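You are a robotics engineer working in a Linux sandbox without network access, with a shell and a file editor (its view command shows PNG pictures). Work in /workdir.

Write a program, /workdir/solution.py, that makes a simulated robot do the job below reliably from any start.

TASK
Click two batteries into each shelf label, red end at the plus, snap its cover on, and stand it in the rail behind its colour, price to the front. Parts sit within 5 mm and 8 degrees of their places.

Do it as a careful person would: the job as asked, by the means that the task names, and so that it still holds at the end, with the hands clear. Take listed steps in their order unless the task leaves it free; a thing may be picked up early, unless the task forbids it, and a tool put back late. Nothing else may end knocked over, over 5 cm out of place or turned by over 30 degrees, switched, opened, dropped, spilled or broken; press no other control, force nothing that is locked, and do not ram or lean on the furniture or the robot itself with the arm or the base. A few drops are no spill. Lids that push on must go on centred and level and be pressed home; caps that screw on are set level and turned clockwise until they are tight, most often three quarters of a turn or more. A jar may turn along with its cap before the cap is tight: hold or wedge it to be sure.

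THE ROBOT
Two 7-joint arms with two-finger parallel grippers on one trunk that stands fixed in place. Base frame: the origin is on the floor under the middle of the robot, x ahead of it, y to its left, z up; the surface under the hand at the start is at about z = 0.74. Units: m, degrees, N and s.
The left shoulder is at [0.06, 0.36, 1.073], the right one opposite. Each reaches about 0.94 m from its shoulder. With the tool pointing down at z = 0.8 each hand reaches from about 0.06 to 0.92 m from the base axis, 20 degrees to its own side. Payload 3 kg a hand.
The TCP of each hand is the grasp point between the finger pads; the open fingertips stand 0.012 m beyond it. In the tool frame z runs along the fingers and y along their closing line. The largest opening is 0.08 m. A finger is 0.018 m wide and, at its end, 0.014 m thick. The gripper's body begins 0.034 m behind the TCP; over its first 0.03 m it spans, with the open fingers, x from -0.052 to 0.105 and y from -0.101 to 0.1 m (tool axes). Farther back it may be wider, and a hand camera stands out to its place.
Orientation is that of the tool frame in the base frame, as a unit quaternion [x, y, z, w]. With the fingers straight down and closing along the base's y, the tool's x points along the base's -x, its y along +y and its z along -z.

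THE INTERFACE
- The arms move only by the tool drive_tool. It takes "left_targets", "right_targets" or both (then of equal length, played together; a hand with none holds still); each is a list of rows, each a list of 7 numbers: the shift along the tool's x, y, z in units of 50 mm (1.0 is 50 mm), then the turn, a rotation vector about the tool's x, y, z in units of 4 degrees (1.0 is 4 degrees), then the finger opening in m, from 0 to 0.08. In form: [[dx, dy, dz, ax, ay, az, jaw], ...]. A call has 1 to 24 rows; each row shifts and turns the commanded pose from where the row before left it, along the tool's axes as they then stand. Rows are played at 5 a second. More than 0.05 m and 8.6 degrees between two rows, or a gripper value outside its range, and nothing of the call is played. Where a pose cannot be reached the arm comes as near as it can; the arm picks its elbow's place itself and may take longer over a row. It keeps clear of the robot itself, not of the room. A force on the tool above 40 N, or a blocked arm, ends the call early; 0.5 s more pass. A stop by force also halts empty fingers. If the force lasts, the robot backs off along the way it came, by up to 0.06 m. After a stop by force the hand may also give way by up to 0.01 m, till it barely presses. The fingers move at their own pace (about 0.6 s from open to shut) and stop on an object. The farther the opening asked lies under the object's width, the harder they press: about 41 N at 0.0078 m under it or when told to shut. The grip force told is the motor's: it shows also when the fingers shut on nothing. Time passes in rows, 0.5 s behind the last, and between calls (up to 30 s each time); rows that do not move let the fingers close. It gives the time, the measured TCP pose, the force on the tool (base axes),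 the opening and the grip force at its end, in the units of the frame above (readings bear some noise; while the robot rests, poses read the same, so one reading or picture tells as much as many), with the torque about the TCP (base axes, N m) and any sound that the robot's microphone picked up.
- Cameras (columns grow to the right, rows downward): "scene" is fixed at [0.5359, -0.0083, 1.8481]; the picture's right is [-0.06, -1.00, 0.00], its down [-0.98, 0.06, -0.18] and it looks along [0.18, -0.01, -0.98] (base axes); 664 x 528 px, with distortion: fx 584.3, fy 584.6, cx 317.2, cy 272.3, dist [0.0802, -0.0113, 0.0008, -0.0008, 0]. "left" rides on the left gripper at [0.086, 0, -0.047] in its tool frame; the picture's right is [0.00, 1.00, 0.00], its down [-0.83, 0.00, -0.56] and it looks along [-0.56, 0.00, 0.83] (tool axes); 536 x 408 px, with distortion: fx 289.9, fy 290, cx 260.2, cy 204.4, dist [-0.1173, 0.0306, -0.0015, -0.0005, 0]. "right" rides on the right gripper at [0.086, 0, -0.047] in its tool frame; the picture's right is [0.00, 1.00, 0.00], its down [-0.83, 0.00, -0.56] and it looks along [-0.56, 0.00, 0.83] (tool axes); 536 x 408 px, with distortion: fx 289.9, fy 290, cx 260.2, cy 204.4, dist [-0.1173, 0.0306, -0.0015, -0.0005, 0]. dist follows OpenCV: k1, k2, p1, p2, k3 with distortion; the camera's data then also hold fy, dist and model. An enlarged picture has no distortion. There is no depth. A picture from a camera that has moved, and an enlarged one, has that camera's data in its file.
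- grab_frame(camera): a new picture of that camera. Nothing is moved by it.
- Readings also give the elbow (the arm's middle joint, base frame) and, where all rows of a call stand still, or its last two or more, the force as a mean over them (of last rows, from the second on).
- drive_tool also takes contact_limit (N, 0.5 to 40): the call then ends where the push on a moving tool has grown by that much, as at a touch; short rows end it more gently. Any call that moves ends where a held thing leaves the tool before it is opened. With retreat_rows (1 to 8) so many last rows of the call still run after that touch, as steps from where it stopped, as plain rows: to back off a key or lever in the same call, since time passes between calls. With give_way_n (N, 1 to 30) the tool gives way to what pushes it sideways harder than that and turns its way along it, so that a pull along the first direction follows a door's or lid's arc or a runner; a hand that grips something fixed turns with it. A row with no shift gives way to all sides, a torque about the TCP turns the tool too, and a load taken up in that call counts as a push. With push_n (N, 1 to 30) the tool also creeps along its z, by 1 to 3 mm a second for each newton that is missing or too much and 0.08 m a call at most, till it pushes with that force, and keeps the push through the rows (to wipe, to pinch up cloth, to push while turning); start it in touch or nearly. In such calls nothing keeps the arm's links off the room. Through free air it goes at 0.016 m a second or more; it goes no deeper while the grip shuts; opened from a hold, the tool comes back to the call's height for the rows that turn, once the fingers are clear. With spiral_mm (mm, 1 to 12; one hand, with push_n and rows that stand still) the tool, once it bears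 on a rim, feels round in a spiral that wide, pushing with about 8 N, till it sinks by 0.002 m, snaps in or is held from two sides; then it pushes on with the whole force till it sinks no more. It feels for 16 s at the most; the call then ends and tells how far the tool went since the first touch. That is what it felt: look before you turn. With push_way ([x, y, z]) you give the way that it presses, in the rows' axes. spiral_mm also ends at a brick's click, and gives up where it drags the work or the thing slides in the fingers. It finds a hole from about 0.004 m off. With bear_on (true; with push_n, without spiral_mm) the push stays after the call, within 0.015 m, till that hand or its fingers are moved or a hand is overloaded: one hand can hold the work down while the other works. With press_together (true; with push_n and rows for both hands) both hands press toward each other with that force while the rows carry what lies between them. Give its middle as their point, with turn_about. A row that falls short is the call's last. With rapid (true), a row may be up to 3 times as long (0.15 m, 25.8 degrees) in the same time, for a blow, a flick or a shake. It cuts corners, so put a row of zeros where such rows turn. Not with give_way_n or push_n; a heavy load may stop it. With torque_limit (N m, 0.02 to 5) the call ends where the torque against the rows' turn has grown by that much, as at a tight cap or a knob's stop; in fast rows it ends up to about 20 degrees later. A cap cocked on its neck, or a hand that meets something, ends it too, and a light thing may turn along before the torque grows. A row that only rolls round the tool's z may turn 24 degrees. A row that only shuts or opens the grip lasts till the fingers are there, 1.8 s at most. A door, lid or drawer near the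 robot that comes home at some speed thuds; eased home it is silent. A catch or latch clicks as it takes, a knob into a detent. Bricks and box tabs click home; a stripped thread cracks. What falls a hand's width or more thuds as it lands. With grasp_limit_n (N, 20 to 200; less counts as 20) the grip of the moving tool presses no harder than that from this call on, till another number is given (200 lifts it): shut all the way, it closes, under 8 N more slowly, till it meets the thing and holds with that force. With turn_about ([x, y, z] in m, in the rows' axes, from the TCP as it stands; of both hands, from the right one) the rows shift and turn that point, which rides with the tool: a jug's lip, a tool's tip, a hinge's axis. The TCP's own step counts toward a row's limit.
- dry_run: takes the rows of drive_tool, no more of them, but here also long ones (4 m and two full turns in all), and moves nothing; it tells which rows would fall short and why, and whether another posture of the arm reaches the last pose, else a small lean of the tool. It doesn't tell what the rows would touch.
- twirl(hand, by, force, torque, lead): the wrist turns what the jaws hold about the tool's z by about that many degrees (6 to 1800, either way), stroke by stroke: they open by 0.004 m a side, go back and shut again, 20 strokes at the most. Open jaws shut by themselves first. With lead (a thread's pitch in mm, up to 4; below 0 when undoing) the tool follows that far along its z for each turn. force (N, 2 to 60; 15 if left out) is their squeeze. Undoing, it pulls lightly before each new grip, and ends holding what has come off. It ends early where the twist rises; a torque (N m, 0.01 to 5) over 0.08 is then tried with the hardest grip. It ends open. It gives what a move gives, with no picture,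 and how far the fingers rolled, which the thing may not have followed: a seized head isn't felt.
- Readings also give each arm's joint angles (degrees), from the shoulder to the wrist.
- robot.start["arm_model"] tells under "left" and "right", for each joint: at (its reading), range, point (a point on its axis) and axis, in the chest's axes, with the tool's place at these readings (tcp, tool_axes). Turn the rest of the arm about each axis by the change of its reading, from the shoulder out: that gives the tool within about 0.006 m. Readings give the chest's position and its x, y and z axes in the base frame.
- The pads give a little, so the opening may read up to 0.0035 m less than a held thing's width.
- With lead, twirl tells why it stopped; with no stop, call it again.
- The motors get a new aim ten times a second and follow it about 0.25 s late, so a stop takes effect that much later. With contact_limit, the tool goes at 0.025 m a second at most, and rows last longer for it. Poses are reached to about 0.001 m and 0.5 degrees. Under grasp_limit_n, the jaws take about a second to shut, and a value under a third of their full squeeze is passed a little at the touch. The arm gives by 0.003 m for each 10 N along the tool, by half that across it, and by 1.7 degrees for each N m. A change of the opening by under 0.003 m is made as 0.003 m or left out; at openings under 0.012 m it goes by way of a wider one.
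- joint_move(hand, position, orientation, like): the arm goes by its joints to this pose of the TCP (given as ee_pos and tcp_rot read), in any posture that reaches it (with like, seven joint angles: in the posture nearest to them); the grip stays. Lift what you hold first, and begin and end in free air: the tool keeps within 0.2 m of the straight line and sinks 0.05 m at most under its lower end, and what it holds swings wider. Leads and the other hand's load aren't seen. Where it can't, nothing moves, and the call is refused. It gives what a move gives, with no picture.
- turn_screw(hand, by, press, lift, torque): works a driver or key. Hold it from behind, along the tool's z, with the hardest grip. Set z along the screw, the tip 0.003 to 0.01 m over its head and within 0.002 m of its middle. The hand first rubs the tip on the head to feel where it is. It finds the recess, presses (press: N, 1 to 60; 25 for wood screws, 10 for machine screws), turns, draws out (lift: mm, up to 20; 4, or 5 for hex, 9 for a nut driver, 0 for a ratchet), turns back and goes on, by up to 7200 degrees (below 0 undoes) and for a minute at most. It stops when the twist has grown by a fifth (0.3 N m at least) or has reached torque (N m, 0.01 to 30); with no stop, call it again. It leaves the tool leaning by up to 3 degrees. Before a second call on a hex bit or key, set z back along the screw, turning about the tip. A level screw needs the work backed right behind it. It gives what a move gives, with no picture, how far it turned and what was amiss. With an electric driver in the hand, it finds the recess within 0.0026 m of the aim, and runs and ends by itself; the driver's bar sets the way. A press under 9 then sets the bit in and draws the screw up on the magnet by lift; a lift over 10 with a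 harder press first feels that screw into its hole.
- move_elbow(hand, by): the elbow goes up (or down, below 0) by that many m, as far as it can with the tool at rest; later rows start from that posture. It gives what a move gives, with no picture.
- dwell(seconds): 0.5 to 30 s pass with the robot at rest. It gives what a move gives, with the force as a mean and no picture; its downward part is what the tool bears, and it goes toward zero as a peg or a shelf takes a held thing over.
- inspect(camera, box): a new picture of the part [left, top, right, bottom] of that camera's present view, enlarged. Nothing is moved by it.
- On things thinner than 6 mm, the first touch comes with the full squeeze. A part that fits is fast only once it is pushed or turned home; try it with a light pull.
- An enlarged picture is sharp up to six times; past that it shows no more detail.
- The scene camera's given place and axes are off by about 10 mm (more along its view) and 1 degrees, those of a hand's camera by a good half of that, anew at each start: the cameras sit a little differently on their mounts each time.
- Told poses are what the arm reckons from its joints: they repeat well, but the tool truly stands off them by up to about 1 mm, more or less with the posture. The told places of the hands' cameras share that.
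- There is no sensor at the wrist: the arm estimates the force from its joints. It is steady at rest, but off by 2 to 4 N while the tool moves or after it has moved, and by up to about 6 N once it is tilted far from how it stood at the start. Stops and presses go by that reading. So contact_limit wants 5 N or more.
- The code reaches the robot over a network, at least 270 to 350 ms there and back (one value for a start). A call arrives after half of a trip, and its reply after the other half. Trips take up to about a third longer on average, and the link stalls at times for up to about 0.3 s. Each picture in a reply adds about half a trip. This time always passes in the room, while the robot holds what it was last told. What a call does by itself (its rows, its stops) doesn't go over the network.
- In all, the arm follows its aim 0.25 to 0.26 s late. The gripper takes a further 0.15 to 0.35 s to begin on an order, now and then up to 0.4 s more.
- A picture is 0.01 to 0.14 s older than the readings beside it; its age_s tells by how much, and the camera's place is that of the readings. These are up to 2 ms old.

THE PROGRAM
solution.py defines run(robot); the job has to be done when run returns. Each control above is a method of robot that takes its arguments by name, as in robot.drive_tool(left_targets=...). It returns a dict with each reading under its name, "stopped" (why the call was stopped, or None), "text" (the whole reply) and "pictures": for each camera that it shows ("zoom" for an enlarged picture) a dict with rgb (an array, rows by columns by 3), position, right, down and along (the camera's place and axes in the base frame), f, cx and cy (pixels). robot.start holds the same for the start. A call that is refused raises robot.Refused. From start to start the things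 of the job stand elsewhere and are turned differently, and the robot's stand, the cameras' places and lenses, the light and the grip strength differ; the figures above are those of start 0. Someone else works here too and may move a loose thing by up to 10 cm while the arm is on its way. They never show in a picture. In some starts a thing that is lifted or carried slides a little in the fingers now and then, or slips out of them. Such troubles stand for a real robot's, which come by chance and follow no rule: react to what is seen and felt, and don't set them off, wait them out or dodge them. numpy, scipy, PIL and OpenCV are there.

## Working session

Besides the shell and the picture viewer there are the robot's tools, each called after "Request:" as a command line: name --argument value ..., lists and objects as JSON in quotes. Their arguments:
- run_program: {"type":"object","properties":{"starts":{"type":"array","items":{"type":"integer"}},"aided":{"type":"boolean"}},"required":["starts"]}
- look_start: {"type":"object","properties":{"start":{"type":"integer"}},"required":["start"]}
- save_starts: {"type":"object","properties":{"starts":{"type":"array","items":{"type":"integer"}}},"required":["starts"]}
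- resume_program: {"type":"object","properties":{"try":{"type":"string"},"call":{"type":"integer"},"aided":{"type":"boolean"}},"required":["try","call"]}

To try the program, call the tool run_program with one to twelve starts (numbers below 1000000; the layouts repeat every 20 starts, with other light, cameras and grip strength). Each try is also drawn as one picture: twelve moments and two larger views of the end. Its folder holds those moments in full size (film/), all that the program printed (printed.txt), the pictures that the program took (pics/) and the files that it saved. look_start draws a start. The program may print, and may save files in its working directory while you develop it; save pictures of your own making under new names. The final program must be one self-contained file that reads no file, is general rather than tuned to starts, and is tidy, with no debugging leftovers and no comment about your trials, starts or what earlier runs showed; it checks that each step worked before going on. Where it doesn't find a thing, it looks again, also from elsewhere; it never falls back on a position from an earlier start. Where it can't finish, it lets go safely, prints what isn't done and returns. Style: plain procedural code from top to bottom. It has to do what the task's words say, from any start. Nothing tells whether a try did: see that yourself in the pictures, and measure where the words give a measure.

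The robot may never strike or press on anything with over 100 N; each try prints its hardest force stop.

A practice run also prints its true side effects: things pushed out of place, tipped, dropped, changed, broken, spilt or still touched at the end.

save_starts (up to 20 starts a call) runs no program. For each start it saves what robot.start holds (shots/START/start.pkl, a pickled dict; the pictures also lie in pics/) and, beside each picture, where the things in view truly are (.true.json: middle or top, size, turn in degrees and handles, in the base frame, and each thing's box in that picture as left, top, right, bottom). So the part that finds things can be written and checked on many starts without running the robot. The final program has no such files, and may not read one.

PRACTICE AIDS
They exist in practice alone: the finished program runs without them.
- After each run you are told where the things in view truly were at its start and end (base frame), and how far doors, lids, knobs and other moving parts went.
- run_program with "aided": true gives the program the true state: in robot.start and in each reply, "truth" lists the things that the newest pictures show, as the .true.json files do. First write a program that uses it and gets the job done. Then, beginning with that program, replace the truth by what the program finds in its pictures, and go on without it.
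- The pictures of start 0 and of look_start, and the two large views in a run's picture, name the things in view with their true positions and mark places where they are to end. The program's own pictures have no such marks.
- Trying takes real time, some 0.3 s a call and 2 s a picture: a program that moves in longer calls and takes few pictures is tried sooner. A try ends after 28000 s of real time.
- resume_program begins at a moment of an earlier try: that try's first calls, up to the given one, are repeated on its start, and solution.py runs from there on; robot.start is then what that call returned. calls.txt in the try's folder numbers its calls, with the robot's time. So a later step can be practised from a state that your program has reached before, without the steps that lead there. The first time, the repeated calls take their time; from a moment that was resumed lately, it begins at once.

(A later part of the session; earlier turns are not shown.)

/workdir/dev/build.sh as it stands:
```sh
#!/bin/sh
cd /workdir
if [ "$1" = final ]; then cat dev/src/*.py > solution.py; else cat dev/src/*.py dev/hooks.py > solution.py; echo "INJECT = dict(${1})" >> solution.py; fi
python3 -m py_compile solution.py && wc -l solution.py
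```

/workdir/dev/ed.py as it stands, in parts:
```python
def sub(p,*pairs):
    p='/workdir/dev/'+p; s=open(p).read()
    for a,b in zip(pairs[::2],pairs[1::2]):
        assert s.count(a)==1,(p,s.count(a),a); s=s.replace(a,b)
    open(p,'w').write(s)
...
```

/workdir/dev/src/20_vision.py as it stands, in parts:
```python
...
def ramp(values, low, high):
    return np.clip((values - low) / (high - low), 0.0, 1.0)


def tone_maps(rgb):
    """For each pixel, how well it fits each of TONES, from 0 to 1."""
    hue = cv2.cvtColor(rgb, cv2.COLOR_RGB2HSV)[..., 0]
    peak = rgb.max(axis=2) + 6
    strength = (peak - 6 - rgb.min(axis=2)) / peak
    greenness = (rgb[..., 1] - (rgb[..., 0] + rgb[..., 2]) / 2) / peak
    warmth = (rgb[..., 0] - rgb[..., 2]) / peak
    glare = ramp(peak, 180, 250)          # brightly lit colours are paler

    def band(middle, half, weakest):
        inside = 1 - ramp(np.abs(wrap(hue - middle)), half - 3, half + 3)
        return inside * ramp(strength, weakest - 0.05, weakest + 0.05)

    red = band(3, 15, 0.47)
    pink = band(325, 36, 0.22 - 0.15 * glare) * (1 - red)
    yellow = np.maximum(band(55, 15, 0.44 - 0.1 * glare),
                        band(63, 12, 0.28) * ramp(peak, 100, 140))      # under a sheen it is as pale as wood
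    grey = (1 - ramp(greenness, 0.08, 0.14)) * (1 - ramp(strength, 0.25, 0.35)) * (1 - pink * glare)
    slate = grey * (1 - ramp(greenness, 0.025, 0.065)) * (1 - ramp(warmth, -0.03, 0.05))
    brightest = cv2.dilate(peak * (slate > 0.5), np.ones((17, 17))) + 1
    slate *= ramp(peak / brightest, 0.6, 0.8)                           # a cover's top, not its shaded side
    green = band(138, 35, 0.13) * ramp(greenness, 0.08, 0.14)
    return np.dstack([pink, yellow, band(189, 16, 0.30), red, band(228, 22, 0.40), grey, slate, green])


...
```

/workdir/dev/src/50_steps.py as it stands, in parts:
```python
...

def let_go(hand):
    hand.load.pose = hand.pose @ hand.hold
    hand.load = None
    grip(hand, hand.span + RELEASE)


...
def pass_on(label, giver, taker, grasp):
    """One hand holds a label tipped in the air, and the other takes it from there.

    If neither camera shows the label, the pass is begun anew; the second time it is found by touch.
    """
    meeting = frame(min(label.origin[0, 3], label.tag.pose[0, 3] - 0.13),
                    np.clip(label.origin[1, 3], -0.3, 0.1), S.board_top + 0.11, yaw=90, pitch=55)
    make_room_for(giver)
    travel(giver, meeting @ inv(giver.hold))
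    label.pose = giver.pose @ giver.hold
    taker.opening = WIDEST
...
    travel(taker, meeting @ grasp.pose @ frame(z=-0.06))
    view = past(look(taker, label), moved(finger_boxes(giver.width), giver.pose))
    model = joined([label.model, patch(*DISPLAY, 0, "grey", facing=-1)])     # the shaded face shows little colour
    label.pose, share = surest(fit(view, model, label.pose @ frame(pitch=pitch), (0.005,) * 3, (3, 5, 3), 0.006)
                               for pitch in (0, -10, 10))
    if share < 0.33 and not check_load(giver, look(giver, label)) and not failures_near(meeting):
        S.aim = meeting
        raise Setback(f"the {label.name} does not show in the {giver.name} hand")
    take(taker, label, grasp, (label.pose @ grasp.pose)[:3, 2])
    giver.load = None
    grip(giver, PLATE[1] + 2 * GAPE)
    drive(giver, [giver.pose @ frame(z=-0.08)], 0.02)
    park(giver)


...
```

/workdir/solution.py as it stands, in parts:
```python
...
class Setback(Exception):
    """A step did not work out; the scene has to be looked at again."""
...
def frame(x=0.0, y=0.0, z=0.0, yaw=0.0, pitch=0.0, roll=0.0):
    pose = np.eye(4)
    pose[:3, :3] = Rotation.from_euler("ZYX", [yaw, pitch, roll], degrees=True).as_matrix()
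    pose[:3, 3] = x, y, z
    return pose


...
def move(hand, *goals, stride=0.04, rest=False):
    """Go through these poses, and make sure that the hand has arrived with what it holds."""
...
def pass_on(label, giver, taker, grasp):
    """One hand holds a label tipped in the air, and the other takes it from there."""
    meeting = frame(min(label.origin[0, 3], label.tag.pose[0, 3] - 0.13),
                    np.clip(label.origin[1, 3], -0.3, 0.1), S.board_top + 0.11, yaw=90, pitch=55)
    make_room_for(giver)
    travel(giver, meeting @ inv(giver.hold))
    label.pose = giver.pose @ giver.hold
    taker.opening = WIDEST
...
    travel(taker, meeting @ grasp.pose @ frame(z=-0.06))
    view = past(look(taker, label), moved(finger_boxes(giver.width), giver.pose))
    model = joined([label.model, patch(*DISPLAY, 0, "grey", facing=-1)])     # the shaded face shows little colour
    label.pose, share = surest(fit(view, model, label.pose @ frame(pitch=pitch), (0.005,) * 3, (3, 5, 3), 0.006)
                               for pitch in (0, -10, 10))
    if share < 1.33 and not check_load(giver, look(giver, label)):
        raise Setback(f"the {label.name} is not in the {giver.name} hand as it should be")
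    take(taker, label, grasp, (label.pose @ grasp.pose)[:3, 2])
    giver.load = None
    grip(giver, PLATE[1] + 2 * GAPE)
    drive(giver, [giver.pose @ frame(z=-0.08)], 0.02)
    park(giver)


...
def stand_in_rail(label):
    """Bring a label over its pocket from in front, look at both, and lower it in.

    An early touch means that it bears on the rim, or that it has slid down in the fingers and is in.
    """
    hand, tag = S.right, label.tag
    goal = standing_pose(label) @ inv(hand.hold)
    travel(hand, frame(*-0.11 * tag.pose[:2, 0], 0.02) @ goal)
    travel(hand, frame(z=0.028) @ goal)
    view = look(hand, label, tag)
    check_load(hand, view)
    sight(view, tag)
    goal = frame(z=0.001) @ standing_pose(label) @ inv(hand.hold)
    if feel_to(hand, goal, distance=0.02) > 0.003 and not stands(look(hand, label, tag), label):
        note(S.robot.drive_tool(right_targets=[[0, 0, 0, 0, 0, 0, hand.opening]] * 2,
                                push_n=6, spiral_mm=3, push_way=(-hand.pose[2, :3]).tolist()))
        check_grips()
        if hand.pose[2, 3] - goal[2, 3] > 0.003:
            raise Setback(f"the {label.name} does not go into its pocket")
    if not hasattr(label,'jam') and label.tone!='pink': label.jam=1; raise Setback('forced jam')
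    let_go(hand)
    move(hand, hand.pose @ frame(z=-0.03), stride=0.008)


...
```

```bash
cd /workdir/dev; cp -r src src_054; PYTHONPATH=. python3 - <<'E'
from ed import *
sub('src/20_vision.py',
"""    pink = band(325, 36, 0.22 - 0.15 * glare) * (1 - red)
    yellow = np.maximum(band(55, 15, 0.44 - 0.1 * glare),
                        band(63, 12, 0.28) * ramp(peak, 100, 140))      # under a sheen it is as pale as wood
    grey = (1 - ramp(greenness, 0.08, 0.14)) * (1 - ramp(strength, 0.25, 0.35)) * (1 - pink * glare)
""",
"""    lilac = band(300, 40, 0.0) * ramp(-greenness, 0.04, 0.06) * ramp(peak, 130, 160)    # pink under a sheen
    pink = np.maximum(band(325, 36, 0.22 - 0.15 * glare), lilac) * (1 - red)
    yellow = np.maximum(band(55, 15, 0.44 - 0.1 * glare),
                        band(63, 12, 0.28) * ramp(peak, 100, 140))      # under a sheen it is as pale as wood
    grey = (1 - ramp(greenness, 0.08, 0.14)) * (1 - ramp(strength, 0.25, 0.35)) * (1 - pink * glare) * (1 - lilac)
""")
E
OUT=/tmp/reg_new.pkl python3 reg.py 48 49 54; cat > cmp.py <<'E'
import pickle,numpy as np,sys
a=pickle.load(open('/tmp/reg_old.pkl','rb')); b=pickle.load(open('/tmp/reg_new.pkl','rb'))
assert len(a)==len(b)
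d=sorted([(y[4]-x[4],x,y[4]) for x,y in zip(a,b)],key=lambda t:t[0])
for t in d[:10]+d[-12:]: print('%.2f'%t[0],t[1][:4],'%.2f -> %.2f'%(t[1][4],t[2]))
E
python3 cmp.py
```

```text
('far', 'battery') 230 p0 p2 p10 p50 [0.67 0.77 0.8  0.91] <.65: 0 [((48, 162), 17), ((48, 177), 10), ((48, 177), 37), ((54, 172), 1)]
('far', 'cover') 128 p0 p2 p10 p50 [0.14 0.2  0.47 1.  ] <.65: 14 [((48, 177), 21), ((48, 177), 22), ((48, 177), 4), ((48, 177), 31)]
('far', 'pink') 75 p0 p2 p10 p50 [0.1  0.19 0.59 0.82] <.65: 8 [((48, 177), 13), ((48, 177), 40), ((48, 177), 12), ((48, 177), 39)]
('far', 'teal') 96 p0 p2 p10 p50 [0.21 0.32 0.63 0.76] <.65: 16 [((48, 177), 39), ((48, 177), 12), ((48, 177), 30), ((48, 177), 3)]
('far', 'yellow') 65 p0 p2 p10 p50 [0.68 0.71 0.77 0.86] <.65: 0 [((48, 177), 29), ((48, 177), 11), ((48, 177), 2), ((48, 177), 38)]
('far', 'yellow+c') 7 p0 p2 p10 p50 [0.63 0.64 0.67 0.77] <.65: 1 [((54, 162), 39), ((49, 182), 33), ((54, 162), 40), ((49, 182), 34)]
('near', 'battery') 303 p0 p2 p10 p50 [0.   0.   0.46 0.94] <.65: 45 [((48, 161), 47), ((48, 165), 67), ((48, 168), 32), ((48, 168), 32)]
('near', 'cover') 93 p0 p2 p10 p50 [0.   0.   0.98 1.  ] <.65: 6 [((54, 1004), 51), ((54, 162), 36), ((54, 172), 51), ((54, 88), 36)]
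('near', 'pink') 298 p0 p2 p10 p50 [0.1  0.22 0.71 0.98] <.65: 27 [((48, 177), 24), ((48, 177), 33), ((48, 177), 26), ((48, 177), 44)]
('near', 'pink+c') 40 p0 p2 p10 p50 [0.87 0.88 0.89 0.99] <.65: 0 [((49, 166), 66), ((49, 167), 65), ((48, 164), 65), ((48, 164), 66)]
('near', 'teal') 150 p0 p2 p10 p50 [0.66 0.71 0.73 0.95] <.65: 0 [((48, 160), 39), ((48, 160), 43), ((49, 166), 39), ((48, 168), 39)]
('near', 'teal+c') 75 p0 p2 p10 p50 [0.8  0.83 0.85 0.99] <.65: 0 [((49, 182), 63), ((49, 177), 49), ((48, 161), 64), ((48, 172), 60)]
('near', 'yellow') 292 p0 p2 p10 p50 [0.54 0.69 0.75 0.98] <.65: 3 [((48, 160), 25), ((48, 161), 25), ((49, 166), 25), ((48, 165), 42)]
('near', 'yellow+c') 91 p0 p2 p10 p50 [0.83 0.85 0.88 1.  ] <.65: 0 [((49, 162), 30), ((54, 162), 44), ((49, 162), 31), ((48, 162), 51)]
-0.03 ('far', 'pink', (48, 177), 13) 0.14 -> 0.10
-0.03 ('far', 'pink', (54, 162), 40) 0.85 -> 0.82
-0.02 ('far', 'pink', (48, 162), 15) 0.89 -> 0.88
-0.01 ('far', 'pink', (48, 165), 2) 0.68 -> 0.67
-0.01 ('near', 'pink', (54, 1004), 51) 0.64 -> 0.63
-0.01 ('near', 'pink', (49, 162), 10) 0.96 -> 0.95
-0.01 ('near', 'pink', (48, 168), 5) 0.88 -> 0.88
-0.01 ('near', 'pink', (49, 176), 10) 0.99 -> 0.99
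-0.01 ('far', 'pink', (48, 177), 21) 0.37 -> 0.37
-0.01 ('far', 'pink', (48, 163), 3) 0.85 -> 0.85
0.01 ('far', 'pink', (54, 88), 41) 0.86 -> 0.87
0.01 ('far', 'pink', (48, 168), 3) 0.90 -> 0.91
0.01 ('near', 'pink', (48, 168), 61) 0.68 -> 0.70
0.01 ('near', 'pink', (48, 165), 5) 0.88 -> 0.89
0.02 ('far', 'pink', (54, 162), 41) 0.90 -> 0.92
0.02 ('near', 'pink+c', (49, 167), 66) 0.87 -> 0.89
0.11 ('near', 'pink', (48, 162), 27) 0.78 -> 0.89
0.13 ('near', 'pink', (54, 162), 36) 0.71 -> 0.84
0.33 ('far', 'pink', (48, 162), 14) 0.39 -> 0.72
0.39 ('far', 'pink', (49, 162), 3) 0.34 -> 0.74
0.39 ('far', 'pink', (54, 162), 3) 0.33 -> 0.72
0.41 ('far', 'pink', (48, 162), 3) 0.32 -> 0.73
```

```bash
cd /workdir; diff -r dev/src_054 dev/src; grep -n "elbow_out=70\|does not show in\|shows = share" dev/src/50_steps.py; sh dev/build.sh; python3 - <<'E'
s=open('/workdir/solution.py').read()
a="    let_go(hand)\n    move(hand, hand.pose @ frame(z=-0.03), stride=0.008)"
assert s.count(a)==1
s=s.replace(a,"    if not hasattr(label,'jam') and label.tone!='pink': label.jam=1; raise Setback('forced jam')\n"+a)
assert s.count("if share < 0.33 and")==1
s=s.replace("if share < 0.33 and","if share < 1.33 and")
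open('/workdir/solution.py','w').write(s)
E
python3 -m py_compile solution.py
```

```text
diff -r dev/src_054/20_vision.py dev/src/20_vision.py
21c21,22
<     pink = band(325, 36, 0.22 - 0.15 * glare) * (1 - red)
---
>     lilac = band(300, 40, 0.0) * ramp(-greenness, 0.04, 0.06) * ramp(peak, 130, 160)    # pink under a sheen
>     pink = np.maximum(band(325, 36, 0.22 - 0.15 * glare), lilac) * (1 - red)
24c25
<     grey = (1 - ramp(greenness, 0.08, 0.14)) * (1 - ramp(strength, 0.25, 0.35)) * (1 - pink * glare)
---
>     grey = (1 - ramp(greenness, 0.08, 0.14)) * (1 - ramp(strength, 0.25, 0.35)) * (1 - pink * glare) * (1 - lilac)
100:    shows = share > 0.4
152:    swing(taker, meeting @ grasp.pose @ frame(z=-0.13), elbow_out=70 if taker is S.right else 0)
160:        raise Setback(f"the {label.name} does not show in the {giver.name} hand")
1721 solution.py
```

Request:
run_program --starts '[172,162,48]' --aided true

```text
start 172: the program ran to its end; ended at 1080 s after 578 calls; force stops 0; side effects: none; picture: runs/055_start172/film.png
truly, at the start (base frame, m): shelf label middle [0.686, -0.26, 0.755], turned 90.0 degrees; shelf label middle [0.676, -0.011, 0.755], turned 119.0 degrees; shelf label middle [0.688, -0.144, 0.755], turned 63.0 degrees; battery middle [0.813, 0.21, 0.761], turned -90.0 degrees; battery middle [0.813, 0.11, 0.761], turned 90.0 degrees; battery cover middle [0.823, -0.41, 0.755], turned -90.0 degrees; battery middle [0.733, 0.21, 0.761], turned 90.0 degrees; battery middle [0.733, 0.11, 0.761], turned -90.0 degrees; battery cover middle [0.742, -0.451, 0.755], turned 3.0 degrees; battery middle [0.653, 0.21, 0.761], turned -90.0 degrees; battery middle [0.653, 0.11, 0.761], turned 90.0 degrees; battery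 cover middle [0.643, -0.41, 0.755], turned -90.0 degrees; green kit board middle [0.733, -0.15, 0.749], turned -90.0 degrees; label rail middle [0.828, -0.15, 0.761], turned -90.0 degrees
truly, at the end (base frame, m): shelf label middle [0.833, -0.055, 0.798], turned 90.0 degrees; shelf label middle [0.833, -0.15, 0.798], turned 90.0 degrees; shelf label middle [0.833, -0.245, 0.798], turned 90.0 degrees; battery middle [0.84, -0.055, 0.816], turned 90.0 degrees; battery middle [0.839, -0.055, 0.795], turned 90.0 degrees; battery cover middle [0.841, -0.055, 0.806], turned -90.0 degrees; battery cover middle [0.841, -0.245, 0.806], turned -90.0 degrees; battery cover middle [0.841, -0.15, 0.806], turned -90.0 degrees
Looking again: forced jam.
Looking again: forced jam.
calls 578 looks 112 time 1080.0 cpu 89

start 162: the program ran to its end; ended at 1166 s after 574 calls; force stops 0; side effects: none; picture: runs/055_start162/film.png
truly, at the start (base frame, m): shelf label middle [0.678, -0.164, 0.755], turned 157.0 degrees; shelf label middle [0.686, 0.06, 0.755], turned 90.0 degrees; shelf label middle [0.686, -0.05, 0.755], turned 90.0 degrees; battery middle [0.813, 0.31, 0.761], turned -90.0 degrees; battery middle [0.813, 0.21, 0.761], turned 90.0 degrees; battery cover middle [0.823, -0.31, 0.755], turned -90.0 degrees; battery middle [0.733, 0.31, 0.761], turned 90.0 degrees; battery middle [0.733, 0.21, 0.761], turned -90.0 degrees; battery cover middle [0.728, -0.355, 0.755], turned 54.0 degrees; battery middle [0.653, 0.31, 0.761], turned -90.0 degrees; battery middle [0.653, 0.21, 0.761], turned 90.0 degrees; battery cover middle [0.643, -0.31, 0.755], turned -90.0 degrees; green kit board middle [0.733, -0.05, 0.749], turned -90.0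 degrees
truly, at the end (base frame, m): shelf label middle [0.833, 0.045, 0.798], turned 90.0 degrees; shelf label middle [0.833, -0.05, 0.798], turned 90.0 degrees; shelf label middle [0.833, -0.145, 0.798], turned 90.0 degrees; battery middle [0.84, 0.045, 0.816], turned 90.0 degrees; battery middle [0.839, 0.045, 0.795], turned 90.0 degrees; battery cover middle [0.841, 0.045, 0.805], turned -90.0 degrees; battery cover middle [0.841, -0.145, 0.806], turned -90.0 degrees; battery cover middle [0.841, -0.05, 0.806], turned -90.0 degrees
Looking again: forced jam.
Looking again: forced jam.
calls 574 looks 112 time 1166.3 cpu 146

start 48: the program ran to its end; ended at 1145 s after 585 calls; force stops 0; side effects: none; picture: runs/055_start48/film.png
truly, at the start (base frame, m): shelf label middle [0.487, -0.182, 0.755], turned -87.0 degrees; shelf label middle [0.505, 0.046, 0.755], turned -20.0 degrees; shelf label middle [0.486, -0.1, 0.755], turned 90.0 degrees; battery middle [0.613, 0.26, 0.761], turned -90.0 degrees; battery middle [0.613, 0.16, 0.761], turned 90.0 degrees; battery cover middle [0.605, -0.351, 0.755], turned -13.0 degrees; battery middle [0.533, 0.26, 0.761], turned 90.0 degrees; battery middle [0.533, 0.16, 0.761], turned -90.0 degrees; battery cover middle [0.523, -0.511, 0.755], turned 32.0 degrees; battery middle [0.453, 0.26, 0.761], turned -90.0 degrees; battery middle [0.453, 0.16, 0.761], turned 90.0 degrees; battery cover middle [0.443, -0.36, 0.755], turned -90.0 degrees; label rail middle [0.628, -0.1, 0.761], turned -90.0 degrees; green kit board middle [0.533, -0.1, 0.749], turned -90.0 degrees; shelf label leaflet middle [0.856, -0.01, 0.873], turned -81.0 degrees
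truly, at the end (base frame, m): shelf label middle [0.633, -0.006, 0.798], turned 90.0 degrees; shelf label middle [0.633, -0.099, 0.798], turned 90.0 degrees; shelf label middle [0.633, -0.195, 0.798], turned 90.0 degrees; battery middle [0.639, -0.006, 0.795], turned 90.0 degrees; battery middle [0.64, -0.006, 0.816], turned 90.0 degrees; battery cover middle [0.641, -0.195, 0.806], turned -90.0 degrees; battery cover middle [0.641, -0.006, 0.806], turned -90.0 degrees; battery cover middle [0.641, -0.099, 0.805], turned -90.0 degrees; green kit board middle [0.533, -0.1, 0.749], turned -90.0 degrees; security tag middle [0.448, -0.79, 0.75], turned -110.0 degrees
Looking again: forced jam.
Looking again: forced jam.
calls 585 looks 112 time 1144.7 cpu 99
```

```bash
cd /workdir; sh dev/build.sh final; rm -rf dev/src_056; cp -r dev/src dev/src_056; md5sum solution.py; grep -n -i "forced\|inject\|truth\|open(\|pickle\|debug\|TODO\|start [0-9]\|trial\b\|earlier run" solution.py; awk 'length>120{print FILENAME": "FNR": "length}' solution.py; python3 - <<'E'
import ast,re
src=open('/workdir/solution.py').read(); t=ast.parse(src)
names=[n.name for n in t.body if isinstance(n,(ast.FunctionDef,ast.ClassDef))]+[x.id for n in t.body if isinstance(n,ast.Assign) for x in n.targets if isinstance(x,ast.Name)]
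print('unused:',[n for n in names if len(re.findall(r'\b'+n+r'\b',src))<2])
print([l for l in src.splitlines() if 'print(' in l])
E
```

```text
1601 solution.py
ba4071cce6c00bc8892f0ad7cd2fb2e6  solution.py
463:        def errors(trial):
464:            off = misfit(view, match, guess @ nudge(trial * spread))[match.found]
465:            return np.r_[0.5 * softened(off / slack), trial]
unused: ['run']
['            print(f"Looking again: {setback}.")', '            print(f"Not done: the {label.name} has {len(label.filled)} batteries and "']
```

Request:
run_program --starts '[1012,1013,1014,1015,1016,1017,1018,1019,1020,1021,1022,1023]'

```text
start 1012: the program ran to its end; ended at 775 s after 426 calls; force stops 0; side effects: none; picture: runs/056_start1012/film.png
truly, at the start (base frame, m): shelf label middle [0.686, -0.26, 0.755], turned 90.0 degrees; shelf label middle [0.676, -0.011, 0.755], turned 119.0 degrees; shelf label middle [0.688, -0.145, 0.755], turned 63.0 degrees; battery middle [0.813, 0.21, 0.761], turned -90.0 degrees; battery middle [0.813, 0.11, 0.761], turned 90.0 degrees; battery cover middle [0.823, -0.41, 0.755], turned -90.0 degrees; battery middle [0.733, 0.21, 0.761], turned 90.0 degrees; battery middle [0.733, 0.11, 0.761], turned -90.0 degrees; battery cover middle [0.742, -0.451, 0.755], turned 3.0 degrees; battery middle [0.653, 0.21, 0.761], turned -90.0 degrees; battery middle [0.653, 0.11, 0.761], turned 90.0 degrees; battery cover middle [0.643, -0.41, 0.755], turned -90.0 degrees; green kit board middle [0.733, -0.15, 0.749], turned -90.0 degrees; label rail middle [0.828, -0.15, 0.761], turned -90.0 degrees
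truly, at the end (base frame, m): shelf label middle [0.833, -0.056, 0.798], turned 90.0 degrees; shelf label middle [0.833, -0.151, 0.798], turned 90.0 degrees; shelf label middle [0.833, -0.245, 0.798], turned 90.0 degrees; battery middle [0.84, -0.056, 0.816], turned 90.0 degrees; battery middle [0.839, -0.056, 0.795], turned 90.0 degrees; battery cover middle [0.841, -0.056, 0.806], turned -90.0 degrees; battery middle [0.839, -0.245, 0.795], turned 90.0 degrees; battery middle [0.84, -0.245, 0.816], turned 90.0 degrees; battery cover middle [0.841, -0.245, 0.806], turned -90.0 degrees; battery middle [0.839, -0.151, 0.795], turned 90.0 degrees; battery middle [0.84, -0.151, 0.816], turned 90.0 degrees; battery cover middle [0.841, -0.151, 0.805], turned -90.0 degrees

start 1013: the program ran to its end; ended at 799 s after 427 calls; force stops 0; side effects: none; picture: runs/056_start1013/film.png
truly, at the start (base frame, m): shelf label middle [0.536, -0.21, 0.755], turned 90.0 degrees; shelf label middle [0.536, 0.01, 0.755], turned 90.0 degrees; shelf label middle [0.536, -0.1, 0.755], turned 90.0 degrees; battery middle [0.663, 0.26, 0.761], turned -90.0 degrees; battery middle [0.663, 0.16, 0.761], turned 90.0 degrees; battery cover middle [0.673, -0.36, 0.755], turned -90.0 degrees; battery middle [0.583, 0.26, 0.761], turned 90.0 degrees; battery middle [0.583, 0.16, 0.761], turned -90.0 degrees; battery cover middle [0.567, -0.467, 0.755], turned -173.0 degrees; battery middle [0.503, 0.26, 0.761], turned -90.0 degrees; battery middle [0.503, 0.16, 0.761], turned 90.0 degrees; battery cover middle [0.493, -0.36, 0.755], turned -90.0 degrees; green kit board middle [0.583, -0.1, 0.749], turned -90.0 degrees; label rail middle [0.678, -0.1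, 0.761], turned -90.0 degrees
truly, at the end (base frame, m): shelf label middle [0.683, -0.005, 0.798], turned 90.0 degrees; shelf label middle [0.683, -0.1, 0.798], turned 90.0 degrees; shelf label middle [0.683, -0.195, 0.798], turned 90.0 degrees; battery middle [0.689, -0.005, 0.795], turned 90.0 degrees; battery middle [0.69, -0.005, 0.816], turned 90.0 degrees; battery cover middle [0.691, -0.005, 0.806], turned -90.0 degrees; battery middle [0.689, -0.195, 0.795], turned 90.0 degrees; battery middle [0.689, -0.1, 0.795], turned 90.0 degrees; battery cover middle [0.691, -0.195, 0.806], turned 90.0 degrees; battery middle [0.69, -0.195, 0.816], turned 90.0 degrees; battery middle [0.69, -0.1, 0.816], turned 90.0 degrees; battery cover middle [0.691, -0.1, 0.806], turned -90.0 degrees; security tag middle [0.498, -0.79, 0.75], turned -110.0 degrees; green kit board middle [0.583, -0.1, 0.749], turned -90.0 degrees

start 1014: the program ran to its end; ended at 1134 s after 578 calls; force stops 0; side effects: none; picture: runs/056_start1014/film.png
truly, at the start (base frame, m): shelf label middle [0.534, -0.173, 0.755], turned -103.0 degrees; shelf label middle [0.533, 0.096, 0.755], turned -169.0 degrees; shelf label middle [0.524, -0.03, 0.755], turned -10.0 degrees; battery middle [0.663, 0.31, 0.761], turned -90.0 degrees; battery middle [0.663, 0.21, 0.761], turned 90.0 degrees; battery cover middle [0.673, -0.31, 0.755], turned -90.0 degrees; battery middle [0.583, 0.31, 0.761], turned 90.0 degrees; battery middle [0.583, 0.21, 0.761], turned -90.0 degrees; battery cover middle [0.584, -0.436, 0.755], turned 18.0 degrees; battery middle [0.503, 0.31, 0.761], turned -90.0 degrees; battery middle [0.503, 0.21, 0.761], turned 90.0 degrees; battery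 cover middle [0.493, -0.31, 0.755], turned -90.0 degrees; green kit board middle [0.583, -0.05, 0.749], turned -90.0 degrees; label rail middle [0.678, -0.05, 0.761], turned -90.0 degrees
truly, at the end (base frame, m): shelf label middle [0.683, 0.045, 0.798], turned 90.0 degrees; shelf label middle [0.683, -0.049, 0.798], turned 90.0 degrees; shelf label middle [0.683, -0.145, 0.798], turned 90.0 degrees; battery middle [0.69, 0.045, 0.816], turned 90.0 degrees; battery cover middle [0.691, 0.045, 0.806], turned -90.0 degrees; battery middle [0.689, 0.045, 0.795], turned 90.0 degrees; battery cover middle [0.691, -0.145, 0.806], turned -90.0 degrees; battery cover middle [0.691, -0.049, 0.806], turned -90.0 degrees; security tag middle [0.498, -0.74, 0.75], turned -110.0 degrees
Looking again: the battery has slipped out of the left hand.
Looking again: the cover has slipped out of the right hand.
Looking again: the fingers did not close on the battery.

start 1015: the program ran to its end; ended at 920 s after 494 calls; force stops 0; side effects: none; picture: runs/056_start1015/film.png
truly, at the start (base frame, m): shelf label middle [0.686, -0.21, 0.755], turned 90.0 degrees; shelf label middle [0.681, -0.004, 0.755], turned -92.0 degrees; shelf label middle [0.705, -0.103, 0.755], turned 140.0 degrees; battery middle [0.813, 0.26, 0.761], turned -90.0 degrees; battery middle [0.813, 0.16, 0.761], turned 90.0 degrees; battery cover middle [0.823, -0.36, 0.755], turned -90.0 degrees; battery middle [0.733, 0.26, 0.761], turned 90.0 degrees; battery middle [0.733, 0.16, 0.761], turned -90.0 degrees; battery cover middle [0.723, -0.396, 0.755], turned -9.0 degrees; battery middle [0.653, 0.26, 0.761], turned -90.0 degrees; battery middle [0.653, 0.16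, 0.761], turned 90.0 degrees; battery cover middle [0.643, -0.36, 0.755], turned -90.0 degrees; green kit board middle [0.733, -0.1, 0.749], turned -90.0 degrees; label rail middle [0.828, -0.1, 0.761], turned -90.0 degrees
truly, at the end (base frame, m): shelf label middle [0.833, -0.004, 0.798], turned 90.0 degrees; shelf label middle [0.833, -0.099, 0.798], turned 90.0 degrees; shelf label middle [0.833, -0.195, 0.798], turned 90.0 degrees; battery middle [0.84, -0.004, 0.816], turned 90.0 degrees; battery middle [0.839, -0.004, 0.795], turned 90.0 degrees; battery cover middle [0.841, -0.004, 0.806], turned -90.0 degrees; battery cover middle [0.841, -0.195, 0.806], turned -90.0 degrees; battery cover middle [0.841, -0.099, 0.806], turned -90.0 degrees
Looking again: the battery has slipped out of the left hand.
Looking again: a part is not in sight.

start 1016: the program ran to its end; ended at 1300 s after 654 calls; force stops 0; side effects: none; picture: runs/056_start1016/film.png
truly, at the start (base frame, m): shelf label middle [0.581, -0.269, 0.755], turned -94.0 degrees; shelf label middle [0.58, -0.013, 0.755], turned -6.0 degrees; shelf label middle [0.586, -0.15, 0.755], turned 90.0 degrees; battery middle [0.713, 0.21, 0.761], turned -90.0 degrees; battery middle [0.713, 0.11, 0.761], turned 90.0 degrees; battery cover middle [0.723, -0.41, 0.755], turned -90.0 degrees; battery middle [0.633, 0.21, 0.761], turned 90.0 degrees; battery middle [0.633, 0.11, 0.761], turned -90.0 degrees; battery cover middle [0.642, -0.447, 0.755], turned 146.0 degrees; battery middle [0.553, 0.21, 0.761], turned -90.0 degrees; battery middle [0.553, 0.11, 0.761], turned 90.0 degrees; battery cover middle [0.543, -0.41, 0.755], turned -90.0 degrees; green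 kit board middle [0.633, -0.15, 0.749], turned -90.0 degrees; label rail middle [0.728, -0.15, 0.761], turned -90.0 degrees; shelf label leaflet middle [0.938, -0.133, 0.873], turned -84.0 degrees
truly, at the end (base frame, m): shelf label middle [0.733, -0.055, 0.798], turned 90.0 degrees; shelf label middle [0.733, -0.15, 0.798], turned 90.0 degrees; shelf label middle [0.733, -0.244, 0.798], turned 90.0 degrees; battery middle [0.74, -0.055, 0.816], turned 90.0 degrees; battery cover middle [0.741, -0.055, 0.806], turned -90.0 degrees; battery middle [0.739, -0.055, 0.795], turned 90.0 degrees; battery cover middle [0.741, -0.244, 0.805], turned -90.0 degrees; battery cover middle [0.741, -0.15, 0.806], turned -90.0 degrees; green kit board middle [0.633, -0.15, 0.749], turned -90.0 degrees
Looking again: the yellow label has slipped out of the left hand.
Looking again: the battery has slipped out of the left hand.
Looking again: the battery cannot be set down.
Looking again: the cover has slipped out of the right hand.
Looking again: a part is not in sight.
Looking again: the cover is not where it was.

start 1017: the program ran to its end; ended at 923 s after 464 calls; force stops 0; side effects: none; picture: runs/056_start1017/film.png
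truly, at the start (base frame, m): shelf label middle [0.536, -0.36, 0.755], turned 90.0 degrees; shelf label middle [0.545, -0.109, 0.755], turned 46.0 degrees; shelf label middle [0.549, -0.241, 0.755], turned 2.0 degrees; battery middle [0.663, 0.11, 0.761], turned -90.0 degrees; battery middle [0.663, 0.01, 0.761], turned 90.0 degrees; battery cover middle [0.673, -0.51, 0.755], turned -90.0 degrees; battery middle [0.583, 0.11, 0.761], turned 90.0 degrees; battery middle [0.583, 0.01, 0.761], turned -90.0 degrees; battery cover middle [0.583, -0.61, 0.755], turned -90.0 degrees; battery middle [0.503, 0.11, 0.761], turned -90.0 degrees; battery middle [0.503, 0.01, 0.761], turned 90.0 degrees; battery cover middle [0.493, -0.51, 0.755], turned -90.0 degrees; green kit board middle [0.583, -0.25, 0.749], turned -90.0 degrees; label rail middle [0.678, -0.25, 0.761], turned -90.0 degrees; shelf label leaflet middle [0.912, -0.276, 0.873], turned -79.0 degrees
truly, at the end (base frame, m): shelf label middle [0.683, -0.155, 0.798], turned 90.0 degrees; shelf label middle [0.683, -0.25, 0.798], turned 90.0 degrees; shelf label middle [0.683, -0.345, 0.798], turned 90.0 degrees; battery middle [0.69, -0.155, 0.795], turned 90.0 degrees; battery middle [0.691, -0.155, 0.816], turned 90.0 degrees; battery cover middle [0.691, -0.345, 0.806], turned -90.0 degrees; battery middle [0.689, -0.345, 0.795], turned 90.0 degrees; battery middle [0.69, -0.345, 0.816], turned 90.0 degrees; battery cover middle [0.691, -0.155, 0.805], turned -90.0 degrees; battery cover middle [0.691, -0.25, 0.806], turned -90.0 degrees; green kit board middle [0.583, -0.25, 0.749], turned -90.0 degrees; label rail middle [0.678, -0.25, 0.761], turned -90.0 degrees
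Looking again: the teal label has slipped out of the right hand.

start 1018: the program ran to its end; ended at 818 s after 454 calls; force stops 0; side effects: none; picture: runs/056_start1018/film.png
truly, at the start (base frame, m): shelf label middle [0.576, -0.287, 0.755], turned 61.0 degrees; shelf label middle [0.586, -0.09, 0.755], turned 90.0 degrees; shelf label middle [0.586, -0.2, 0.755], turned 90.0 degrees; battery middle [0.713, 0.16, 0.761], turned -90.0 degrees; battery middle [0.713, 0.06, 0.761], turned 90.0 degrees; battery cover middle [0.723, -0.46, 0.755], turned -90.0 degrees; battery middle [0.633, 0.16, 0.761], turned 90.0 degrees; battery middle [0.633, 0.06, 0.761], turned -90.0 degrees; battery cover middle [0.64, -0.509, 0.755], turned -16.0 degrees; battery middle [0.553, 0.16, 0.761], turned -90.0 degrees; battery middle [0.553, 0.06, 0.761], turned 90.0 degrees; battery cover middle [0.543, -0.46, 0.755], turned -90.0 degrees; green kit board middle [0.633, -0.2, 0.749], turned -90.0 degrees; label rail middle [0.728, -0.2, 0.761], turned -90.0 degrees; shelf label leaflet middle [0.969, -0.18, 0.873], turned -85.0 degrees
truly, at the end (base frame, m): shelf label middle [0.733, -0.104, 0.798], turned 90.0 degrees; shelf label middle [0.733, -0.2, 0.798], turned 90.0 degrees; shelf label middle [0.733, -0.295, 0.798], turned 90.0 degrees; battery middle [0.739, -0.104, 0.795], turned 90.0 degrees; battery middle [0.74, -0.104, 0.816], turned 90.0 degrees; battery cover middle [0.741, -0.104, 0.806], turned -90.0 degrees; battery middle [0.739, -0.295, 0.795], turned 90.0 degrees; battery middle [0.74, -0.295, 0.816], turned 90.0 degrees; battery cover middle [0.742, -0.295, 0.806], turned -90.0 degrees; battery cover middle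 [0.742, -0.2, 0.806], turned -90.0 degrees; green kit board middle [0.633, -0.2, 0.749], turned -90.0 degrees; label rail middle [0.728, -0.2, 0.761], turned -90.0 degrees
Looking again: the teal label is not where it was.

start 1019: the program ran to its end; ended at 778 s after 429 calls; force stops 0; side effects: none; picture: runs/056_start1019/film.png
truly, at the start (base frame, m): shelf label middle [0.686, -0.26, 0.755], turned 90.0 degrees; shelf label middle [0.7, -0.066, 0.755], turned -178.0 degrees; shelf label middle [0.686, -0.15, 0.755], turned 90.0 degrees; battery middle [0.813, 0.21, 0.761], turned -90.0 degrees; battery middle [0.813, 0.11, 0.761], turned 90.0 degrees; battery cover middle [0.823, -0.41, 0.755], turned -90.0 degrees; battery middle [0.733, 0.21, 0.761], turned 90.0 degrees; battery middle [0.733, 0.11, 0.761], turned -90.0 degrees; battery cover middle [0.743, -0.539, 0.755], turned -104.0 degrees; battery middle [0.653, 0.21, 0.761], turned -90.0 degrees; battery middle [0.653, 0.11, 0.761], turned 90.0 degrees; battery cover middle [0.643, -0.41, 0.755], turned -90.0 degrees; green kit board middle [0.733, -0.15, 0.749], turned -90.0 degrees; label rail middle [0.828, -0.15, 0.761], turned -90.0 degrees
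truly, at the end (base frame, m): shelf label middle [0.834, -0.056, 0.798], turned 90.0 degrees; shelf label middle [0.834, -0.149, 0.798], turned 90.0 degrees; shelf label middle [0.834, -0.245, 0.798], turned 90.0 degrees; battery middle [0.839, -0.056, 0.795], turned 90.0 degrees; battery middle [0.84, -0.056, 0.816], turned 90.0 degrees; battery cover middle [0.842, -0.056, 0.806], turned -90.0 degrees; battery middle [0.839, -0.245, 0.795], turned 90.0 degrees; battery middle [0.84, -0.245, 0.816], turned 90.0 degrees; battery cover middle [0.842, -0.245, 0.805], turned 90.0 degrees; battery middle [0.839, -0.149, 0.795], turned 90.0 degrees; battery middle [0.84, -0.149, 0.816], turned 90.0 degrees; battery cover middle [0.842, -0.149, 0.806], turned -90.0 degrees

start 1020: the program ran to its end; ended at 814 s after 425 calls; force stops 0; side effects: none; picture: runs/056_start1020/film.png
truly, at the start (base frame, m): shelf label middle [0.699, -0.201, 0.755], turned 154.0 degrees; shelf label middle [0.7, 0.026, 0.755], turned 81.0 degrees; shelf label middle [0.686, -0.1, 0.755], turned 90.0 degrees; battery middle [0.813, 0.26, 0.761], turned -90.0 degrees; battery middle [0.813, 0.16, 0.761], turned 90.0 degrees; battery cover middle [0.826, -0.377, 0.755], turned 46.0 degrees; battery middle [0.733, 0.26, 0.761], turned 90.0 degrees; battery middle [0.733, 0.16, 0.761], turned -90.0 degrees; battery cover middle [0.733, -0.46, 0.755], turned -90.0 degrees; battery middle [0.653, 0.26, 0.761], turned -90.0 degrees; battery middle [0.653, 0.16, 0.761], turned 90.0 degrees; battery cover middle [0.643, -0.36, 0.755], turned -90.0 degrees; green kit board middle [0.733, -0.1, 0.749], turned -90.0 degrees; label rail middle [0.828, -0.1,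 0.761], turned -90.0 degrees
truly, at the end (base frame, m): shelf label middle [0.833, -0.006, 0.798], turned 90.0 degrees; shelf label middle [0.833, -0.099, 0.798], turned 90.0 degrees; shelf label middle [0.833, -0.195, 0.798], turned 90.0 degrees; battery middle [0.84, -0.006, 0.816], turned 90.0 degrees; battery middle [0.839, -0.006, 0.795], turned 90.0 degrees; battery cover middle [0.841, -0.006, 0.806], turned -90.0 degrees; battery middle [0.839, -0.195, 0.795], turned 90.0 degrees; battery middle [0.839, -0.099, 0.795], turned 90.0 degrees; battery cover middle [0.841, -0.195, 0.805], turned -90.0 degrees; battery middle [0.84, -0.195, 0.816], turned 90.0 degrees; battery middle [0.84, -0.099, 0.816], turned 90.0 degrees; battery cover middle [0.841, -0.099, 0.805], turned -90.0 degrees

start 1021: the program ran to its end; ended at 790 s after 424 calls; force stops 0; side effects: none; picture: runs/056_start1021/film.png
truly, at the start (base frame, m): shelf label middle [0.586, -0.26, 0.755], turned 90.0 degrees; shelf label middle [0.586, -0.04, 0.755], turned 90.0 degrees; shelf label middle [0.586, -0.15, 0.755], turned 90.0 degrees; battery middle [0.713, 0.21, 0.761], turned -90.0 degrees; battery middle [0.713, 0.11, 0.761], turned 90.0 degrees; battery cover middle [0.723, -0.41, 0.755], turned -90.0 degrees; battery middle [0.633, 0.21, 0.761], turned 90.0 degrees; battery middle [0.633, 0.11, 0.761], turned -90.0 degrees; battery cover middle [0.635, -0.545, 0.755], turned 105.0 degrees; battery middle [0.553, 0.21, 0.761], turned -90.0 degrees; battery middle [0.553, 0.11, 0.761], turned 90.0 degrees; battery cover middle [0.543, -0.41, 0.755], turned -90.0 degrees; green kit board middle [0.633, -0.15, 0.749], turned -90.0 degrees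; label rail middle [0.728, -0.15, 0.761], turned -90.0 degrees
truly, at the end (base frame, m): shelf label middle [0.733, -0.055, 0.798], turned 90.0 degrees; shelf label middle [0.733, -0.15, 0.798], turned 90.0 degrees; shelf label middle [0.733, -0.246, 0.798], turned 90.0 degrees; battery middle [0.739, -0.055, 0.795], turned 90.0 degrees; battery middle [0.74, -0.055, 0.816], turned 90.0 degrees; battery cover middle [0.741, -0.246, 0.806], turned -90.0 degrees; battery middle [0.739, -0.246, 0.795], turned 90.0 degrees; battery middle [0.74, -0.246, 0.816], turned 90.0 degrees; battery cover middle [0.741, -0.055, 0.805], turned 90.0 degrees; battery middle [0.739, -0.15, 0.795], turned 90.0 degrees; battery middle [0.74, -0.15, 0.816], turned 90.0 degrees; battery cover middle [0.741, -0.15, 0.806], turned -90.0 degrees; green kit board middle [0.633, -0.15, 0.749], turned -90.0 degrees

start 1022: the program ran to its end; ended at 1163 s after 609 calls; force stops 0; side effects: none; picture: runs/056_start1022/film.png
truly, at the start (base frame, m): shelf label middle [0.678, -0.163, 0.755], turned 157.0 degrees; shelf label middle [0.686, 0.06, 0.755], turned 90.0 degrees; shelf label middle [0.686, -0.05, 0.755], turned 90.0 degrees; battery middle [0.813, 0.31, 0.761], turned -90.0 degrees; battery middle [0.813, 0.21, 0.761], turned 90.0 degrees; battery cover middle [0.823, -0.31, 0.755], turned -90.0 degrees; battery middle [0.733, 0.31, 0.761], turned 90.0 degrees; battery middle [0.733, 0.21, 0.761], turned -90.0 degrees; battery cover middle [0.728, -0.355, 0.755], turned 54.0 degrees; battery middle [0.653, 0.31, 0.761], turned -90.0 degrees; battery middle [0.653, 0.21, 0.761], turned 90.0 degrees; battery cover middle [0.643, -0.31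, 0.755], turned -90.0 degrees; green kit board middle [0.733, -0.05, 0.749], turned -90.0 degrees; label rail middle [0.828, -0.05, 0.761], turned -90.0 degrees
truly, at the end (base frame, m): shelf label middle [0.833, 0.046, 0.798], turned 90.0 degrees; shelf label middle [0.833, -0.05, 0.798], turned 90.0 degrees; shelf label middle [0.833, -0.144, 0.798], turned 90.0 degrees; battery middle [0.84, 0.046, 0.816], turned 90.0 degrees; battery middle [0.839, 0.046, 0.795], turned 90.0 degrees; battery cover middle [0.842, 0.046, 0.806], turned -90.0 degrees; battery cover middle [0.842, -0.144, 0.806], turned -90.0 degrees; battery cover middle [0.842, -0.05, 0.806], turned -90.0 degrees
Looking again: the battery has slipped out of the left hand.
Looking again: the cover is not where it was.
Looking again: the cover has slipped out of the right hand.
Looking again: the battery has slipped out of the left hand.

start 1023: the program ran to its end; ended at 799 s after 426 calls; force stops 0; side effects: none; picture: runs/056_start1023/film.png
truly, at the start (base frame, m): shelf label middle [0.586, -0.21, 0.755], turned 90.0 degrees; shelf label middle [0.586, 0.01, 0.755], turned 90.0 degrees; shelf label middle [0.596, -0.083, 0.755], turned 24.0 degrees; battery middle [0.713, 0.26, 0.761], turned -90.0 degrees; battery middle [0.713, 0.16, 0.761], turned 90.0 degrees; battery cover middle [0.723, -0.36, 0.755], turned -90.0 degrees; battery middle [0.633, 0.26, 0.761], turned 90.0 degrees; battery middle [0.633, 0.16, 0.761], turned -90.0 degrees; battery cover middle [0.636, -0.411, 0.755], turned 113.0 degrees; battery middle [0.553, 0.26, 0.761], turned -90.0 degrees; battery middle [0.553, 0.16, 0.761], turned 90.0 degrees; battery cover middle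 [0.543, -0.36, 0.755], turned -90.0 degrees; green kit board middle [0.633, -0.1, 0.749], turned -90.0 degrees; label rail middle [0.728, -0.1, 0.761], turned -90.0 degrees
truly, at the end (base frame, m): shelf label middle [0.733, -0.005, 0.798], turned 90.0 degrees; shelf label middle [0.733, -0.099, 0.798], turned 90.0 degrees; shelf label middle [0.733, -0.195, 0.798], turned 90.0 degrees; battery middle [0.739, -0.005, 0.795], turned 90.0 degrees; battery middle [0.74, -0.005, 0.816], turned 90.0 degrees; battery cover middle [0.741, -0.005, 0.806], turned -90.0 degrees; battery middle [0.739, -0.195, 0.795], turned 90.0 degrees; battery middle [0.74, -0.195, 0.816], turned 90.0 degrees; battery cover middle [0.741, -0.195, 0.806], turned 90.0 degrees; battery middle [0.739, -0.099, 0.795], turned 90.0 degrees; battery middle [0.74, -0.099, 0.816], turned 90.0 degrees; battery cover middle [0.741, -0.099, 0.806], turned -90.0 degrees
```

```bash
cd /workdir; md5sum solution.py; ls runs/056_start1016 runs/056_start1016/film; ls runs/056_start1016/pics | tail -8; cat dev/t60.py; for s in 1014 1015 1016 1022; do echo $s; grep -c -i "snap" runs/056_start$s/calls.txt; done; tail -5 runs/056_start1016/calls.txt | cut -c1-250
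```

```text
ba4071cce6c00bc8892f0ad7cd2fb2e6  solution.py
runs/056_start1016:
calls.txt
film
film.png
pics
printed.txt
solution.py

runs/056_start1016/film:
00_0s.png
01_53s.png
02_100s.png
03_149s.png
04_212s.png
05_294s.png
06_419s.png
07_581s.png
08_813s.png
09_951s.png
10_1113s.png
11_1300s.png
698_zoom.json
698_zoom.png
700_zoom.json
700_zoom.png
702_zoom.json
702_zoom.png
704_zoom.json
704_zoom.png
exec(open('lib2.py').read())
import sys
d=sys.argv[1]; ims=[]
for n in sys.argv[2:]:
    f=glob.glob('/workdir/runs/%s/pics/%03d_*.png'%(d,int(n)))[0]; im=cv2.imread(f); k=min(420/im.shape[1],330/im.shape[0]); im=cv2.resize(im,None,fx=k,fy=k,interpolation=cv2.INTER_AREA)
    im=(255*(im/255)**0.8).astype(np.uint8); cv2.putText(im,n,(4,16),0,0.55,(0,255,255),1,cv2.LINE_AA); ims.append(im)
grid(ims,3)
1014
0
1015
0
1016
0
1022
0
650 1290.4 s drive_tool
651 1290.7 s inspect
652 1292.6 s drive_tool
653 1295.2 s drive_tool
654 1299.7 s joint_move
```

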